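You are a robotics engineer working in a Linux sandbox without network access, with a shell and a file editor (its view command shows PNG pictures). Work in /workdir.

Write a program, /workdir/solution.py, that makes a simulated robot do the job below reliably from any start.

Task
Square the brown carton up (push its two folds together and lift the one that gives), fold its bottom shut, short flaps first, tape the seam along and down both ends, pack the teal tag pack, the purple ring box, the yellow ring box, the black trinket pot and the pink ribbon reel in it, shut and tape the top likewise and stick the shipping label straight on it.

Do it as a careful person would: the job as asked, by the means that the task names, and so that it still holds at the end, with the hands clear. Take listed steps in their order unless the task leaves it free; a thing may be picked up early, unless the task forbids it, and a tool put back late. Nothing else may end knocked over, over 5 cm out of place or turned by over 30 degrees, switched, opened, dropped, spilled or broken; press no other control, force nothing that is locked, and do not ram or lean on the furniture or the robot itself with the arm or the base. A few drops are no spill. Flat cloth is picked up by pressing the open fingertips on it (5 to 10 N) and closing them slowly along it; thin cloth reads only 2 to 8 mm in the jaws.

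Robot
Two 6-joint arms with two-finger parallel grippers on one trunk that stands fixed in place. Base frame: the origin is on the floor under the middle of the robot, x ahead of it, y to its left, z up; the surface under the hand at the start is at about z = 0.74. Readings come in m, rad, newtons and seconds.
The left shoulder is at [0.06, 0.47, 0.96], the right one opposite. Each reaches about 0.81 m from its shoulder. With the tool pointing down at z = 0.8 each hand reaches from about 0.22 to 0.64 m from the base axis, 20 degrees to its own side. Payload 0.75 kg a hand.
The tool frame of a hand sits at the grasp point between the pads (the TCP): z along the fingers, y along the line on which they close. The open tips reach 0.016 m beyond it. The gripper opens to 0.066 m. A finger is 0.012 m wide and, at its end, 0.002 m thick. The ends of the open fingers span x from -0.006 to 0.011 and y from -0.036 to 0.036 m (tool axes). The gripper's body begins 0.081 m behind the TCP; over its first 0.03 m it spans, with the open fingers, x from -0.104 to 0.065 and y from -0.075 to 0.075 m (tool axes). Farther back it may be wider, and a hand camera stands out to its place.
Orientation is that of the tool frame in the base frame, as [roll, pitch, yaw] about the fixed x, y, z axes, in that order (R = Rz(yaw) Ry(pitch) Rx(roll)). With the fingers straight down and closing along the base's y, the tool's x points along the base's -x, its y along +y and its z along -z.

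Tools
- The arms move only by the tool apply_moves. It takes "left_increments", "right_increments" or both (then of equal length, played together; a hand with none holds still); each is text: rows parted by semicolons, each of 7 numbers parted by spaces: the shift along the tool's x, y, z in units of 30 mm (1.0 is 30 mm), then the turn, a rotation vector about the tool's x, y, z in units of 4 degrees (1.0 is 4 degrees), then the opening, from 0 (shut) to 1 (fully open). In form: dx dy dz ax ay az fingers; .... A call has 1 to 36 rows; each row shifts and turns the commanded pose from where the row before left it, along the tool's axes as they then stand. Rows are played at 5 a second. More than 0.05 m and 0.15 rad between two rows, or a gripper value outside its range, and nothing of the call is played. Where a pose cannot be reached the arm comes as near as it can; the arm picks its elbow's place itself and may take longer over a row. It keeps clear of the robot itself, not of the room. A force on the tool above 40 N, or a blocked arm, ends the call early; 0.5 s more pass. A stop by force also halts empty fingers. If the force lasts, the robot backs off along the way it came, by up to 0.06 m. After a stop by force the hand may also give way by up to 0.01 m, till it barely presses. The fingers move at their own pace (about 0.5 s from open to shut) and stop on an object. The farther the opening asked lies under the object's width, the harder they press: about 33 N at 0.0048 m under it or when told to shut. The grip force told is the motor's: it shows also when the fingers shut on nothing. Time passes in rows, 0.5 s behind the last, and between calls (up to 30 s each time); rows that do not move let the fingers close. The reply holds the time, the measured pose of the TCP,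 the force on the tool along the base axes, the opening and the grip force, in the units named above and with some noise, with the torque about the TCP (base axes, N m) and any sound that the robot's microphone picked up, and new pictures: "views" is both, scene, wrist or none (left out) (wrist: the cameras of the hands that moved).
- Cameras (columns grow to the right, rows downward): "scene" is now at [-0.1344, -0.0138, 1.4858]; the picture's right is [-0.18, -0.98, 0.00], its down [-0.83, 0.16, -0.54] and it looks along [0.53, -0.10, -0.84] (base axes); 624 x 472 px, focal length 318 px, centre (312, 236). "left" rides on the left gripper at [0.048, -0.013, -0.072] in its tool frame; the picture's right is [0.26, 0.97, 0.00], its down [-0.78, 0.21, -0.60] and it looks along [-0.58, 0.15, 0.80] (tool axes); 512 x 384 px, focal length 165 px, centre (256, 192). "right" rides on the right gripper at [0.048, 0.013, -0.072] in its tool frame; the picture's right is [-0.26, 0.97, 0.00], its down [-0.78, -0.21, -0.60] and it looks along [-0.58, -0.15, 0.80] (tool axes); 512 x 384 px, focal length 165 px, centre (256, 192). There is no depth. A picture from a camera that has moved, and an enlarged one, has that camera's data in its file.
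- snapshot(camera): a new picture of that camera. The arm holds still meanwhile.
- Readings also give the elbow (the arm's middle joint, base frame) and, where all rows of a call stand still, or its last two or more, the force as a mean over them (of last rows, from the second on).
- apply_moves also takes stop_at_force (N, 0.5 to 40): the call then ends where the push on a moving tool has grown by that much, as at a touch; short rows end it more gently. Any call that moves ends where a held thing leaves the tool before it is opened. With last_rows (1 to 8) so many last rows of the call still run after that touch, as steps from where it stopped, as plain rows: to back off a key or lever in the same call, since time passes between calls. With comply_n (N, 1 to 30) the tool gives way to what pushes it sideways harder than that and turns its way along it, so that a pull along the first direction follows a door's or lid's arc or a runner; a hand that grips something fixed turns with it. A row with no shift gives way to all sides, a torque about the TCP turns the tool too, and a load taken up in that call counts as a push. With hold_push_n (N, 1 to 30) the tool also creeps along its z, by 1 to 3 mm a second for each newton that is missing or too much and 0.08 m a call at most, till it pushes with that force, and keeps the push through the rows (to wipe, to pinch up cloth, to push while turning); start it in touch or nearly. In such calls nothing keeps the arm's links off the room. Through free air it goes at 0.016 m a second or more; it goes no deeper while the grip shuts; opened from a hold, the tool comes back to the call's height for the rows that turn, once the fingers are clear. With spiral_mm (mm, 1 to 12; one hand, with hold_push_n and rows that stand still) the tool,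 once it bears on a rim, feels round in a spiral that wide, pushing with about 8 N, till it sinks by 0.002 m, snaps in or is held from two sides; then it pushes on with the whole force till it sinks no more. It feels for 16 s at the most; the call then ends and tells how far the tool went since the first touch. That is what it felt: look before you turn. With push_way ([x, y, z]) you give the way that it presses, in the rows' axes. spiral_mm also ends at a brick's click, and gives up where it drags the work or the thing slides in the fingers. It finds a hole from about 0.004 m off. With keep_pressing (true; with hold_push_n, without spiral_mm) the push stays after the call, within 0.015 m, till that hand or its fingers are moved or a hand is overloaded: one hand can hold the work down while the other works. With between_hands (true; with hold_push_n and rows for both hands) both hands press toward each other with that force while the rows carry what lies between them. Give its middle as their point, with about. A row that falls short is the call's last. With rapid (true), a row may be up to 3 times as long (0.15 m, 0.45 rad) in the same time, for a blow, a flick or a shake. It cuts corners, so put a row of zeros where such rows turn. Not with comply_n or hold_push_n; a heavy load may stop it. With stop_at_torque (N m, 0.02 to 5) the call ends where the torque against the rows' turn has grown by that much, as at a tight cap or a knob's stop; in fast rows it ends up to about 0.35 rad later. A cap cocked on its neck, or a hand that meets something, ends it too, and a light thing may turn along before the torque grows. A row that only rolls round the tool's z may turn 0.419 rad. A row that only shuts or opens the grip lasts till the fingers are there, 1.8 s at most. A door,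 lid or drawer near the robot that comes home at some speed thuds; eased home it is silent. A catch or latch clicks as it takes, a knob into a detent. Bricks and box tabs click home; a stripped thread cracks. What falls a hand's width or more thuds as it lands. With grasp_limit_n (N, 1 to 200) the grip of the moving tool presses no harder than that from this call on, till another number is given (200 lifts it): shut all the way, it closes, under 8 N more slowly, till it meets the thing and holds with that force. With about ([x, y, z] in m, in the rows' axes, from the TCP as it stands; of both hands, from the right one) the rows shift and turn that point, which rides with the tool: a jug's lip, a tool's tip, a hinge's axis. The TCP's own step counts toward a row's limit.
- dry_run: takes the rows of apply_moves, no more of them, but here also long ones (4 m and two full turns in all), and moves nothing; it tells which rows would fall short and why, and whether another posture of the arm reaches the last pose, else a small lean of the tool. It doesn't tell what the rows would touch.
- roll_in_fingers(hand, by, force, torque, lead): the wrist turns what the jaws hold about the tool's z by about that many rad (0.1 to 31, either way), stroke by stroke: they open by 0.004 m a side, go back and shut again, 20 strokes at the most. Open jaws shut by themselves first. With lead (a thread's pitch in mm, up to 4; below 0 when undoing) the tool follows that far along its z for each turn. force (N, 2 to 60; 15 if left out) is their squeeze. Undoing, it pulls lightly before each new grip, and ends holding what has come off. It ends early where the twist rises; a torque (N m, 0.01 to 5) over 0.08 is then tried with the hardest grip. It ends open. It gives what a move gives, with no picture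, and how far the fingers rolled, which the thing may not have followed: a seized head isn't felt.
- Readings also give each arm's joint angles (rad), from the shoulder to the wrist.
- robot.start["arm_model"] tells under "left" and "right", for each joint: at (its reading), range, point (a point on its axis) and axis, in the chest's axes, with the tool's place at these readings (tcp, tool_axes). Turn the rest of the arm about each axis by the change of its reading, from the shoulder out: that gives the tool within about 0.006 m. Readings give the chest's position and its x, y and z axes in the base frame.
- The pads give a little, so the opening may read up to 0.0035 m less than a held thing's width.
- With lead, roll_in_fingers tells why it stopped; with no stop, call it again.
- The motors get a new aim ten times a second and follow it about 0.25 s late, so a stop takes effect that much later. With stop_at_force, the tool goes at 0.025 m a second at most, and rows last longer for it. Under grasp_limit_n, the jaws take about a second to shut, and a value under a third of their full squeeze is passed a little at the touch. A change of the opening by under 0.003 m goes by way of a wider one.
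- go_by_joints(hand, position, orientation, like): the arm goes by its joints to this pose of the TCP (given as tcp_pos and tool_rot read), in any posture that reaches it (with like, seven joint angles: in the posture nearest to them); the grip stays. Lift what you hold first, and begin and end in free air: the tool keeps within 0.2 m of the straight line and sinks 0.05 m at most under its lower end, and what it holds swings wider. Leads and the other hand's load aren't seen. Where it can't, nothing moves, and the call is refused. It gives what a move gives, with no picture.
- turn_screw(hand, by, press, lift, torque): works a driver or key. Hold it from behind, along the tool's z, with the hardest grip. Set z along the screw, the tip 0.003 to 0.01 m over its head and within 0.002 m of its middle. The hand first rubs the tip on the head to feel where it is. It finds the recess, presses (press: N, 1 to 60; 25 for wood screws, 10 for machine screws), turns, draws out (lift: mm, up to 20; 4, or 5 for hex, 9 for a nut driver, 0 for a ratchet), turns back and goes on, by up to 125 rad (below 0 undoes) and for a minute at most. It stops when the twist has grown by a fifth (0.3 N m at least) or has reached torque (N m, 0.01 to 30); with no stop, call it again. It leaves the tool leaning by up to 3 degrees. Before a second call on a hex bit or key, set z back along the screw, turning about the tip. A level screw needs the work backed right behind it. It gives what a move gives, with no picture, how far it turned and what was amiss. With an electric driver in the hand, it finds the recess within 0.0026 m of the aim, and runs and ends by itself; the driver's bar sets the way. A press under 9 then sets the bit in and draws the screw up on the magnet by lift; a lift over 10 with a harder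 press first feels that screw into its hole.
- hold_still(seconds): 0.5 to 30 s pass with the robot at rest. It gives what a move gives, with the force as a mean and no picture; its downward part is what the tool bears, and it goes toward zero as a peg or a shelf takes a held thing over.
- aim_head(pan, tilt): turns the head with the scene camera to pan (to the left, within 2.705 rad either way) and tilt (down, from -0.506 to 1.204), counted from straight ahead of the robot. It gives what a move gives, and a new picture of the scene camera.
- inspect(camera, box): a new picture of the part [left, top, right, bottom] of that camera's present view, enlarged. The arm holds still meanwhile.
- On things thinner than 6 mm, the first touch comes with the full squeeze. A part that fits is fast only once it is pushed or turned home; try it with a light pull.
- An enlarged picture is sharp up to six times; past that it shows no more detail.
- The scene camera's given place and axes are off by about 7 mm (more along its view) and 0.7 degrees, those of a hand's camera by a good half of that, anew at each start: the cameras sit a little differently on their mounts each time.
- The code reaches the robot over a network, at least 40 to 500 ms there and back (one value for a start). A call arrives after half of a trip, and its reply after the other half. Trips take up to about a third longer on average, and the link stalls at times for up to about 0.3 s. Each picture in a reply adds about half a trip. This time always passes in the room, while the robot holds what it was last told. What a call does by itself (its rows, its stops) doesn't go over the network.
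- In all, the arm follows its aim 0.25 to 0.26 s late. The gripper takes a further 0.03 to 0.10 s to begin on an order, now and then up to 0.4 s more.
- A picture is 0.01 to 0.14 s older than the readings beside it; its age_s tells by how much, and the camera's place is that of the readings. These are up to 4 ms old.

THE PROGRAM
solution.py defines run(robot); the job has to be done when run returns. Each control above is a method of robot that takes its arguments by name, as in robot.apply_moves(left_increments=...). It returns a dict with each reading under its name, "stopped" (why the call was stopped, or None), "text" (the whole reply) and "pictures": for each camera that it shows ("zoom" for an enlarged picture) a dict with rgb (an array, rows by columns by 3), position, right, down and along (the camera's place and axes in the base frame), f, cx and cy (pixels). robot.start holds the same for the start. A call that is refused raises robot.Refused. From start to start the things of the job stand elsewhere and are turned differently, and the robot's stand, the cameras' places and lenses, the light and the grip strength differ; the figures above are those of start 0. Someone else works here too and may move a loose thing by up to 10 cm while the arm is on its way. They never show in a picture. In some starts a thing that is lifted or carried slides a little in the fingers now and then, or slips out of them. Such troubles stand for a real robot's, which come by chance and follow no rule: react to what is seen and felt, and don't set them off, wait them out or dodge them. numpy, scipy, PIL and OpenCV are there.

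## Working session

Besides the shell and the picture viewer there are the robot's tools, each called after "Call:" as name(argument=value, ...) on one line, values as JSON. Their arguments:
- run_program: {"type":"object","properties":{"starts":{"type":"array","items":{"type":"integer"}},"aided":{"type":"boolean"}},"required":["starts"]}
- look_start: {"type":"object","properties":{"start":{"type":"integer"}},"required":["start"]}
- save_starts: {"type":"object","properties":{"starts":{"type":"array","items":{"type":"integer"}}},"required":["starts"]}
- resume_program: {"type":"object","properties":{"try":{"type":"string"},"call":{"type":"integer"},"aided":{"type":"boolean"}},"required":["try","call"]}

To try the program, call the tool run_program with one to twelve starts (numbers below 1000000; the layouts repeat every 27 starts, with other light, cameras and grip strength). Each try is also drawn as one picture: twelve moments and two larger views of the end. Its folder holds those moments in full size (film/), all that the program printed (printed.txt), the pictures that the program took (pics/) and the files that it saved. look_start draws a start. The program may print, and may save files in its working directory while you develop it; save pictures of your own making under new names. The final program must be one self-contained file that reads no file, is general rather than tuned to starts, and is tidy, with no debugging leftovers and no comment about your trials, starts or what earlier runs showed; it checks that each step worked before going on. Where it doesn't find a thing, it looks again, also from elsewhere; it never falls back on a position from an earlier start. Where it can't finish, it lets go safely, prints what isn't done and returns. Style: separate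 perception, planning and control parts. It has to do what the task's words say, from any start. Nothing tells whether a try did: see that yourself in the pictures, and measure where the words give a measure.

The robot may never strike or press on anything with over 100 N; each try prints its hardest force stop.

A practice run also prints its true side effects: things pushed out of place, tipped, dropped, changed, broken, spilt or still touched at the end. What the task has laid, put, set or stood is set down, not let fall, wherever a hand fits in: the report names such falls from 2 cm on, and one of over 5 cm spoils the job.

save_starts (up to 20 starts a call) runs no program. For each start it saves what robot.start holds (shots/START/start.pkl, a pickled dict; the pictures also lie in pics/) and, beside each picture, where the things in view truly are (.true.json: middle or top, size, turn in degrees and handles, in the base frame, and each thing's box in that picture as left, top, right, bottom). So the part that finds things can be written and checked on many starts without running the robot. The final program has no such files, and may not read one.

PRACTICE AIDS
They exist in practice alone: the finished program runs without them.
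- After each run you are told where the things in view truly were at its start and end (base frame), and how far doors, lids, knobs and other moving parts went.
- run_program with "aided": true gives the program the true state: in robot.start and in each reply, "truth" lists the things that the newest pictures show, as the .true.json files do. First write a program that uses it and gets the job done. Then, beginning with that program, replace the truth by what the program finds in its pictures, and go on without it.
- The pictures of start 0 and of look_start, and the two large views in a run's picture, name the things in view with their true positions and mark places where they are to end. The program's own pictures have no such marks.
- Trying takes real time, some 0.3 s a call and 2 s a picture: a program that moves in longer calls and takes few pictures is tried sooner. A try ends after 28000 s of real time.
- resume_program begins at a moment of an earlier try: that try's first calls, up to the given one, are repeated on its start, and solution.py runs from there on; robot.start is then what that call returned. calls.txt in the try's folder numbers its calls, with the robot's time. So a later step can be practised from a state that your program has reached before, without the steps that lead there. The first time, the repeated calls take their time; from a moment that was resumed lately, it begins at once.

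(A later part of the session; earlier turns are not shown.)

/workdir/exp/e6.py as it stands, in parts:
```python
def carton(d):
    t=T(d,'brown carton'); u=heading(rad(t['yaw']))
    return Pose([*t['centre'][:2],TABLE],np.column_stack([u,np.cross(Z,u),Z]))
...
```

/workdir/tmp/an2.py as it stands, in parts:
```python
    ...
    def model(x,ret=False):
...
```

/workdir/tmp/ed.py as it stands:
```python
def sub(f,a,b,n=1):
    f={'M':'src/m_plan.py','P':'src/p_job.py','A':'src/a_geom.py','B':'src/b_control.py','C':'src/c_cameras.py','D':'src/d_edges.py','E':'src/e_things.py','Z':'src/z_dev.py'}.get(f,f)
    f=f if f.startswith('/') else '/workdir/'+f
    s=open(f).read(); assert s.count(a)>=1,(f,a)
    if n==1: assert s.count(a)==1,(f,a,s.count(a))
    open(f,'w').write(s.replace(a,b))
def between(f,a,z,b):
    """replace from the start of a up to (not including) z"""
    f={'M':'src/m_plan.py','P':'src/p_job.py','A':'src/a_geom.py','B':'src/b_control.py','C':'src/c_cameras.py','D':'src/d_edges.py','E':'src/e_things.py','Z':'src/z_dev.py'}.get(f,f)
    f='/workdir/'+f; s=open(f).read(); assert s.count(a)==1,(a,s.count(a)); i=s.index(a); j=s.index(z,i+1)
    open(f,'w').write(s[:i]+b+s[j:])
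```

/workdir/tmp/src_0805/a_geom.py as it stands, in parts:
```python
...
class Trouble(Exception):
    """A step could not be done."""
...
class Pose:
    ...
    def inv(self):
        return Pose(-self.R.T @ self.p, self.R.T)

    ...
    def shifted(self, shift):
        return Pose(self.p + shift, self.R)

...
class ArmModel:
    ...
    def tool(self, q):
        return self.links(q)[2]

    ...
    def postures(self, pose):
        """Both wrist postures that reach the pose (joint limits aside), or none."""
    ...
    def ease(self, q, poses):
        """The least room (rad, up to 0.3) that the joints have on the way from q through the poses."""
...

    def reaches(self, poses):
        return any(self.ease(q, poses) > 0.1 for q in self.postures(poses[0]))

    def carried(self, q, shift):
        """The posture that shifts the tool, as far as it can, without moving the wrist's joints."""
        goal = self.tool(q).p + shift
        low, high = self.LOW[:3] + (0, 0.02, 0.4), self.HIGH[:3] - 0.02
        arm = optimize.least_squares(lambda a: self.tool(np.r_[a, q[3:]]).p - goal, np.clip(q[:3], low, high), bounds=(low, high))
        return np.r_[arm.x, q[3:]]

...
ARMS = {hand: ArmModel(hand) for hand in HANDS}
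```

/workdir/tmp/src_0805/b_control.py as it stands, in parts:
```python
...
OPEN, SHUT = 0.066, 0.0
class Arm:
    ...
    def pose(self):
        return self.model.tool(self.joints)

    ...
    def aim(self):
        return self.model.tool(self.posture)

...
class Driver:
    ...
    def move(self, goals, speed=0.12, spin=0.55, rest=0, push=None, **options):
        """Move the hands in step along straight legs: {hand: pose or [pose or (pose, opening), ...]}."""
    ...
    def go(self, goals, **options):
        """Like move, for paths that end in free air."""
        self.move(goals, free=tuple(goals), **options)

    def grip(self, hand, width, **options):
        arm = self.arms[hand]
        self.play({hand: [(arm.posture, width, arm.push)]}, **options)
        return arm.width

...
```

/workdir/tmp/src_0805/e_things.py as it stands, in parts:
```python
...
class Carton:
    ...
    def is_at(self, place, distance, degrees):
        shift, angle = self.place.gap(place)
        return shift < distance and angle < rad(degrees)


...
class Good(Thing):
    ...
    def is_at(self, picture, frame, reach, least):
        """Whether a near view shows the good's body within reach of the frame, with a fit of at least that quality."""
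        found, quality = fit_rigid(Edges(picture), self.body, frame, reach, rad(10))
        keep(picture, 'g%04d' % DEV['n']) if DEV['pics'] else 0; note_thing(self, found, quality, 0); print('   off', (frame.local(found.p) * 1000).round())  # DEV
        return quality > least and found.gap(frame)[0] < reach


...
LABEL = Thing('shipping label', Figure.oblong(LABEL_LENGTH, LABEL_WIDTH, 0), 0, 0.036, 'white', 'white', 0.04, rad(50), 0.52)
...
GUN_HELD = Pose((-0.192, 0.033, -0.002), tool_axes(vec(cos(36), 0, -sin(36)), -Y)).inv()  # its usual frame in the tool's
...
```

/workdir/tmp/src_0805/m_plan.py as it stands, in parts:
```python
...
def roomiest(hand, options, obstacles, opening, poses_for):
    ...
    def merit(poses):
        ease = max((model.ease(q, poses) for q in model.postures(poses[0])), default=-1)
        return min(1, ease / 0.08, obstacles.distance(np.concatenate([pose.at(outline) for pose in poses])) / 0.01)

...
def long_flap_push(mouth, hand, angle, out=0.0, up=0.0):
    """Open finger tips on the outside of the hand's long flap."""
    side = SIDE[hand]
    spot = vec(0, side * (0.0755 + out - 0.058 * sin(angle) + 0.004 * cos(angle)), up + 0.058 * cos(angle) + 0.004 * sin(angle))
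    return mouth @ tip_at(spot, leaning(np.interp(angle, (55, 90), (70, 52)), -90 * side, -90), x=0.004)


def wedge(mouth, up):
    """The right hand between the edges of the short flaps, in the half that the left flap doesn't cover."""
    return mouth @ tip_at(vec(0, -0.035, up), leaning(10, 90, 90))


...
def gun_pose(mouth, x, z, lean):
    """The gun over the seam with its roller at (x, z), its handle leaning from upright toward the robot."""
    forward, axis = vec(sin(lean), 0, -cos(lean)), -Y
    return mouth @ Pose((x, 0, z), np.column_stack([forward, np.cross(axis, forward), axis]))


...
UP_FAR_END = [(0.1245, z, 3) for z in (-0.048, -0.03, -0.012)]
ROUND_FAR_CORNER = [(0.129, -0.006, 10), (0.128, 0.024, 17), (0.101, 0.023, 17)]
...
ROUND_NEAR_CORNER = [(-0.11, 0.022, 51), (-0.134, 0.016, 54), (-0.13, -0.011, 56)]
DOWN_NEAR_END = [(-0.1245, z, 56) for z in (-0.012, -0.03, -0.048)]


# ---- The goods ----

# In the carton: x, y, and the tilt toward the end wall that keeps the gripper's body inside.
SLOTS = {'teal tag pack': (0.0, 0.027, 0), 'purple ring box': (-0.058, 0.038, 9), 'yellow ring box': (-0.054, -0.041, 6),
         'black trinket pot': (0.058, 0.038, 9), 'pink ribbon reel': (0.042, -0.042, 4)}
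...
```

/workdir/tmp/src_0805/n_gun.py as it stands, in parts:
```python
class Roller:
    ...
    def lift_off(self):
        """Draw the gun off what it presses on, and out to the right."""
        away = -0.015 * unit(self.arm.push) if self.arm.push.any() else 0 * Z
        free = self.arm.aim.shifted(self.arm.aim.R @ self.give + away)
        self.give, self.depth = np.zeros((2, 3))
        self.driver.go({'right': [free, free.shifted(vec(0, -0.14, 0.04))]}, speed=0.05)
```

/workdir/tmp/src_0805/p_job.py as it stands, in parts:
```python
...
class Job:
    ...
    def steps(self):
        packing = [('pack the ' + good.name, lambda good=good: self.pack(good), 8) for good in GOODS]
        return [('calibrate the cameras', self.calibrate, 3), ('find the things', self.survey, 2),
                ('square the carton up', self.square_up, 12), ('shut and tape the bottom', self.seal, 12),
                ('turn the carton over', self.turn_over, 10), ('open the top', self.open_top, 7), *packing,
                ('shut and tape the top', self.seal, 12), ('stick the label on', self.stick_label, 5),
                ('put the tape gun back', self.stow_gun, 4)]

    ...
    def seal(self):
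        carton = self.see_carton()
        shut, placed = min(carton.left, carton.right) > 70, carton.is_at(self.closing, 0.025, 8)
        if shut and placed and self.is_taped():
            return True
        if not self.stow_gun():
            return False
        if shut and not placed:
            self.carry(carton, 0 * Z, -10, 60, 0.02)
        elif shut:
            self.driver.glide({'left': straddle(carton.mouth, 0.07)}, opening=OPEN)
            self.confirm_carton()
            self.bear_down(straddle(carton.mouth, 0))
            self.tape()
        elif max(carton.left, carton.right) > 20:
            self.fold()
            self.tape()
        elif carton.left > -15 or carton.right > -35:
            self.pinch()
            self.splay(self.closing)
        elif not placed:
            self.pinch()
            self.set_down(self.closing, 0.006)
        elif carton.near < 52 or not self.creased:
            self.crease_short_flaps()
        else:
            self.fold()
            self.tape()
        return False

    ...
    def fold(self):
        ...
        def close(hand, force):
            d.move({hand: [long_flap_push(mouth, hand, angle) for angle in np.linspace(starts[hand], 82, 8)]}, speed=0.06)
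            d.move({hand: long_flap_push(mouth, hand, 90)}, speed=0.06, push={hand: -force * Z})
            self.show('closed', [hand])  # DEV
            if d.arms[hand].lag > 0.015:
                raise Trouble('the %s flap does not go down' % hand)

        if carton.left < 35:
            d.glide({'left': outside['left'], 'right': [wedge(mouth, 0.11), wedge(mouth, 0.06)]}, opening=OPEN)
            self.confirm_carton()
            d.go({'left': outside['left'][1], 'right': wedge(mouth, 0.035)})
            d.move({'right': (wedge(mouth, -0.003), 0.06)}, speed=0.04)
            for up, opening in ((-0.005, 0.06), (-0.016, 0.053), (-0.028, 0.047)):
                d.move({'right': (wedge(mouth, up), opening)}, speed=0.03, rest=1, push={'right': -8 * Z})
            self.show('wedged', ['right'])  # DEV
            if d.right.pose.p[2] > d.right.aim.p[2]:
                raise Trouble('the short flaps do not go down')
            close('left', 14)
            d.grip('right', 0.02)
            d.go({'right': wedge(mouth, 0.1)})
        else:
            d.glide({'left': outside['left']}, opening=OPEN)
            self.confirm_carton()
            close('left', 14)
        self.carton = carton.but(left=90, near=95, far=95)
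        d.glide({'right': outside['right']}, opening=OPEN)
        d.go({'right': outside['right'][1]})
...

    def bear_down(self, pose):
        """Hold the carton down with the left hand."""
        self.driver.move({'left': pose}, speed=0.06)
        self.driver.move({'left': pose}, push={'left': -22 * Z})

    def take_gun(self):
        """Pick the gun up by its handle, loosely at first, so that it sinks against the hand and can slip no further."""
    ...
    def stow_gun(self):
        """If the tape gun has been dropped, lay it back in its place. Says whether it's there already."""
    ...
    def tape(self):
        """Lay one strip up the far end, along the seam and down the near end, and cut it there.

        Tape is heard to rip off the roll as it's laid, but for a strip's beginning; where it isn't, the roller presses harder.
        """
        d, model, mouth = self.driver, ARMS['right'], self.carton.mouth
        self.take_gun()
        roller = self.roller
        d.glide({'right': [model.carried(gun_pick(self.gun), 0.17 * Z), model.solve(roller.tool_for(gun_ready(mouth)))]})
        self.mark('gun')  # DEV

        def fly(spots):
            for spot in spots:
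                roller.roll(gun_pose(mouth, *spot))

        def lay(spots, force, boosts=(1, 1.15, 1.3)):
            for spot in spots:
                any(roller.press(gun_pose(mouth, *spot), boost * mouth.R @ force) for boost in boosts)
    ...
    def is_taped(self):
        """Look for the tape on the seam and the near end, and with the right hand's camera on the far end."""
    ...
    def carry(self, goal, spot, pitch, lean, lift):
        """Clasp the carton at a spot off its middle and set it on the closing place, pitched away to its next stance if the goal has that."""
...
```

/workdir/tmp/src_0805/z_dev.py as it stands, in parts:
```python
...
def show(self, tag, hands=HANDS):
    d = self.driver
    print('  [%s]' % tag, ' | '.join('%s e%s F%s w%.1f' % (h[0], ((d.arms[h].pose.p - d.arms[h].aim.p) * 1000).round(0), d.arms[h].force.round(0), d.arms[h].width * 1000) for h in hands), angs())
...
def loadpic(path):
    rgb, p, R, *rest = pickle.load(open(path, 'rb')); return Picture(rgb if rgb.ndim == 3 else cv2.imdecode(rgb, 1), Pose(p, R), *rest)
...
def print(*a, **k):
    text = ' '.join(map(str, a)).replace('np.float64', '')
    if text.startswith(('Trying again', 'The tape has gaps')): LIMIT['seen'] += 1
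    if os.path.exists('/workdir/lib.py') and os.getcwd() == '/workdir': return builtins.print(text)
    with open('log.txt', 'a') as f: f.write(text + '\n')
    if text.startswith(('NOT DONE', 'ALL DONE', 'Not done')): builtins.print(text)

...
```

```bash
cd /workdir; ls runs/086_start15/l0* | head -30; for s in 14 15 17 19 20 21 23 25 26; do echo "== $s"; grep -A1 -E "\[(withdrawn|pressed)\]" runs/086_start$s/log.txt | grep shipping | cut -c1-160; done; ./py <<'EOF'
DEV['pics']=False
import glob
fs=sorted(glob.glob('/workdir/runs/086_start15/l0*_scene.pic'))[-4:]+sorted(glob.glob('/workdir/runs/086_start15/l0*_right.pic'))[-3:-1]
ims=[cv2.resize(loadpic(f).rgb,(624,472)) for f in fs]
print(fs)
cv2.imwrite('/workdir/tmp/lab15.png',np.vstack([np.hstack(ims[:3]),np.hstack(ims[3:])])[...,::-1])
EOF
```

```text
runs/086_start15/l0631_left.pic
runs/086_start15/l0632_right.pic
runs/086_start15/l0633.pkl
runs/086_start15/l0633_scene.pic
runs/086_start15/l0636_left.pic
runs/086_start15/l0637_right.pic
runs/086_start15/l0638.pkl
runs/086_start15/l0638_scene.pic
runs/086_start15/l0643_left.pic
runs/086_start15/l0644_right.pic
runs/086_start15/l0645.pkl
runs/086_start15/l0645_scene.pic
runs/086_start15/l0647_left.pic
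runs/086_start15/l0648_right.pic
runs/086_start15/l0649.pkl
runs/086_start15/l0649_scene.pic
runs/086_start15/l0668_left.pic
runs/086_start15/l0669_right.pic
runs/086_start15/l0670.pkl
runs/086_start15/l0670_scene.pic
runs/086_start15/l0686_left.pic
runs/086_start15/l0687_right.pic
runs/086_start15/l0688.pkl
runs/086_start15/l0688_scene.pic
== 14
   {'name': 'shipping label', 'centre': [0.381, -0.061, 0.837], 'size': [0.076, 0.114, 0.0], 'yaw': -94.0, 'tilt': 5, 'foot_top_z': [0.834, 0.839]} L [ 0.2881 -
   {'name': 'shipping label', 'centre': [0.38, -0.062, 0.835], 'size': [0.076, 0.114, 0.0], 'yaw': -94.0, 'tilt': 0, 'foot_top_z': [0.834, 0.836]} L [0.2228 0.5
   {'name': 'shipping label', 'centre': [0.38, -0.062, 0.835], 'size': [0.076, 0.114, 0.0], 'yaw': -94.0, 'tilt': 0, 'foot_top_z': [0.834, 0.836]} L [0.222  0.5
== 15
   {'name': 'shipping label', 'centre': [0.385, -0.068, 0.837], 'size': [0.076, 0.114, 0.0], 'yaw': -96.0, 'tilt': 6, 'foot_top_z': [0.835, 0.84]} L [ 0.2951 -0
   {'name': 'shipping label', 'centre': [0.385, -0.068, 0.838], 'size': [0.076, 0.114, 0.0], 'yaw': -96.0, 'tilt': 6, 'foot_top_z': [0.835, 0.841]} L [0.2208 0.
   {'name': 'shipping label', 'centre': [0.385, -0.068, 0.838], 'size': [0.076, 0.114, 0.0], 'yaw': -96.0, 'tilt': 6, 'foot_top_z': [0.835, 0.841]} L [0.2203 0.
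== 17
   {'name': 'shipping label', 'centre': [0.382, -0.108, 0.835], 'size': [0.076, 0.114, 0.0], 'yaw': -93.0, 'tilt': 1, 'foot_top_z': [0.834, 0.836]} L [ 0.2884 -
   {'name': 'shipping label', 'centre': [0.381, -0.108, 0.835], 'size': [0.076, 0.114, 0.0], 'yaw': -93.0, 'tilt': 0, 'foot_top_z': [0.834, 0.835]} L [0.2225 0.
   {'name': 'shipping label', 'centre': [0.381, -0.108, 0.835], 'size': [0.076, 0.114, 0.0], 'yaw': -93.0, 'tilt': 0, 'foot_top_z': [0.834, 0.835]} L [0.2219 0.
== 19
   {'name': 'shipping label', 'centre': [0.381, -0.064, 0.836], 'size': [0.076, 0.114, 0.0], 'yaw': -95.0, 'tilt': 5, 'foot_top_z': [0.835, 0.838]} L [ 0.2858 -
   {'name': 'shipping label', 'centre': [0.38, -0.066, 0.835], 'size': [0.076, 0.114, 0.0], 'yaw': -96.0, 'tilt': 0, 'foot_top_z': [0.834, 0.835]} L [0.2209 0.5
   {'name': 'shipping label', 'centre': [0.379, -0.066, 0.835], 'size': [0.076, 0.114, 0.0], 'yaw': -95.0, 'tilt': 0, 'foot_top_z': [0.834, 0.835]} L [0.2207 0.
== 20
   {'name': 'shipping label', 'centre': [0.384, -0.108, 0.837], 'size': [0.076, 0.114, 0.0], 'yaw': -92.0, 'tilt': 6, 'foot_top_z': [0.834, 0.84]} L [ 0.2867 -0
   {'name': 'shipping label', 'centre': [0.383, -0.108, 0.835], 'size': [0.076, 0.114, 0.0], 'yaw': -92.0, 'tilt': 0, 'foot_top_z': [0.834, 0.836]} L [0.222  0.
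   {'name': 'shipping label', 'centre': [0.383, -0.108, 0.835], 'size': [0.076, 0.114, 0.0], 'yaw': -92.0, 'tilt': 0, 'foot_top_z': [0.834, 0.836]} L [0.2216 0.
== 21
   {'name': 'shipping label', 'centre': [0.377, -0.057, 0.836], 'size': [0.076, 0.114, 0.0], 'yaw': -96.0, 'tilt': 4, 'foot_top_z': [0.835, 0.838]} L [ 0.2897 -
   {'name': 'shipping label', 'centre': [0.376, -0.058, 0.835], 'size': [0.076, 0.114, 0.0], 'yaw': -96.0, 'tilt': 0, 'foot_top_z': [0.834, 0.836]} L [0.2238 0.
   {'name': 'shipping label', 'centre': [0.375, -0.058, 0.835], 'size': [0.076, 0.114, 0.0], 'yaw': -96.0, 'tilt': 0, 'foot_top_z': [0.834, 0.836]} L [0.223  0.
== 23
   {'name': 'shipping label', 'centre': [0.389, -0.071, 0.837], 'size': [0.076, 0.114, 0.0], 'yaw': -94.0, 'tilt': 5, 'foot_top_z': [0.834, 0.839]} L [ 0.2892 -
   {'name': 'shipping label', 'centre': [0.389, -0.071, 0.835], 'size': [0.076, 0.114, 0.0], 'yaw': -94.0, 'tilt': 0, 'foot_top_z': [0.834, 0.836]} L [0.2227 0.
   {'name': 'shipping label', 'centre': [0.388, -0.071, 0.835], 'size': [0.076, 0.114, 0.0], 'yaw': -94.0, 'tilt': 0, 'foot_top_z': [0.835, 0.836]} L [0.2221 0.
== 25
   {'name': 'shipping label', 'centre': [0.379, -0.079, 0.836], 'size': [0.076, 0.114, 0.0], 'yaw': -93.0, 'tilt': 4, 'foot_top_z': [0.834, 0.838]} L [ 0.2845 -
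   {'name': 'shipping label', 'centre': [0.379, -0.079, 0.835], 'size': [0.076, 0.114, 0.0], 'yaw': -93.0, 'tilt': 0, 'foot_top_z': [0.834, 0.835]} L [0.2224 0.
   {'name': 'shipping label', 'centre': [0.378, -0.079, 0.835], 'size': [0.076, 0.114, 0.0], 'yaw': -93.0, 'tilt': 0, 'foot_top_z': [0.834, 0.835]} L [0.2216 0.
== 26
   {'name': 'shipping label', 'centre': [0.385, -0.069, 0.836], 'size': [0.076, 0.114, 0.0], 'yaw': -94.0, 'tilt': 3, 'foot_top_z': [0.834, 0.838]} L [ 0.2892 -
   {'name': 'shipping label', 'centre': [0.384, -0.07, 0.835], 'size': [0.076, 0.114, 0.0], 'yaw': -94.0, 'tilt': 0, 'foot_top_z': [0.834, 0.836]} L [0.2191 0.5
   {'name': 'shipping label', 'centre': [0.384, -0.071, 0.835], 'size': [0.076, 0.114, 0.0], 'yaw': -94.0, 'tilt': 0, 'foot_top_z': [0.834, 0.836]} L [0.219  0.
['/workdir/runs/086_start15/l0645_scene.pic', '/workdir/runs/086_start15/l0649_scene.pic', '/workdir/runs/086_start15/l0670_scene.pic', '/workdir/runs/086_start15/l0688_scene.pic', '/workdir/runs/086_start15/l0648_right.pic', '/workdir/runs/086_start15/l0669_right.pic']
```

View /workdir/tmp/lab15.png

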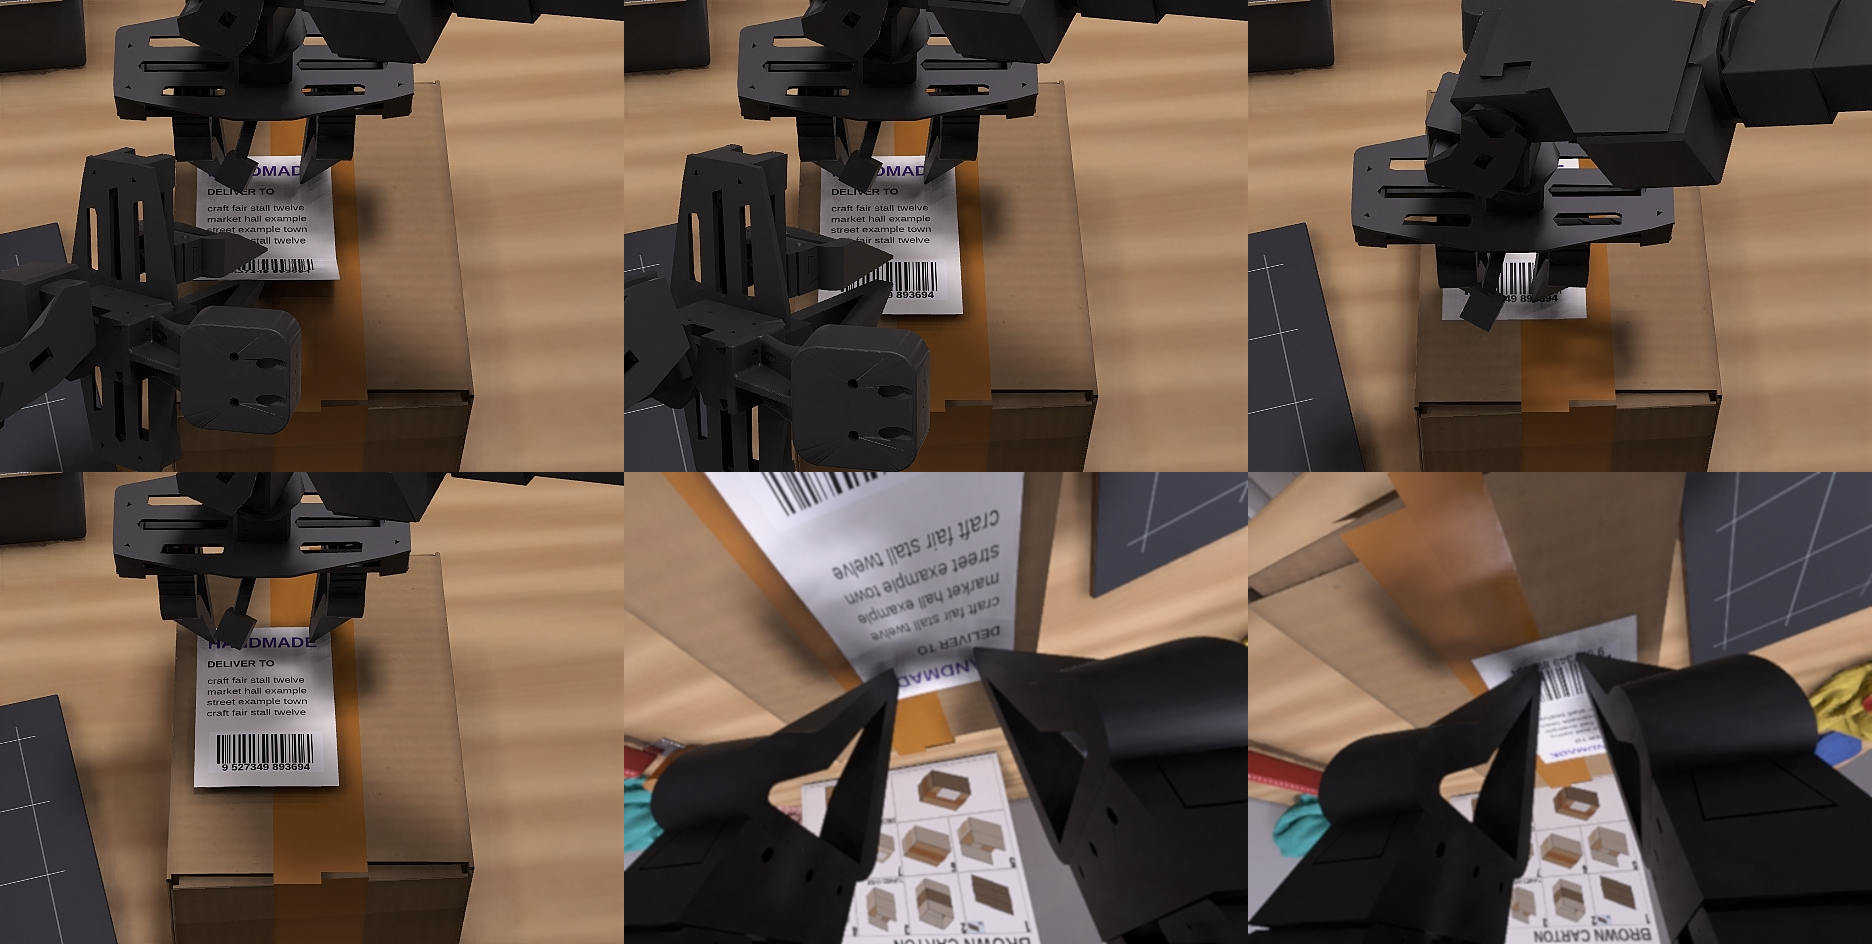

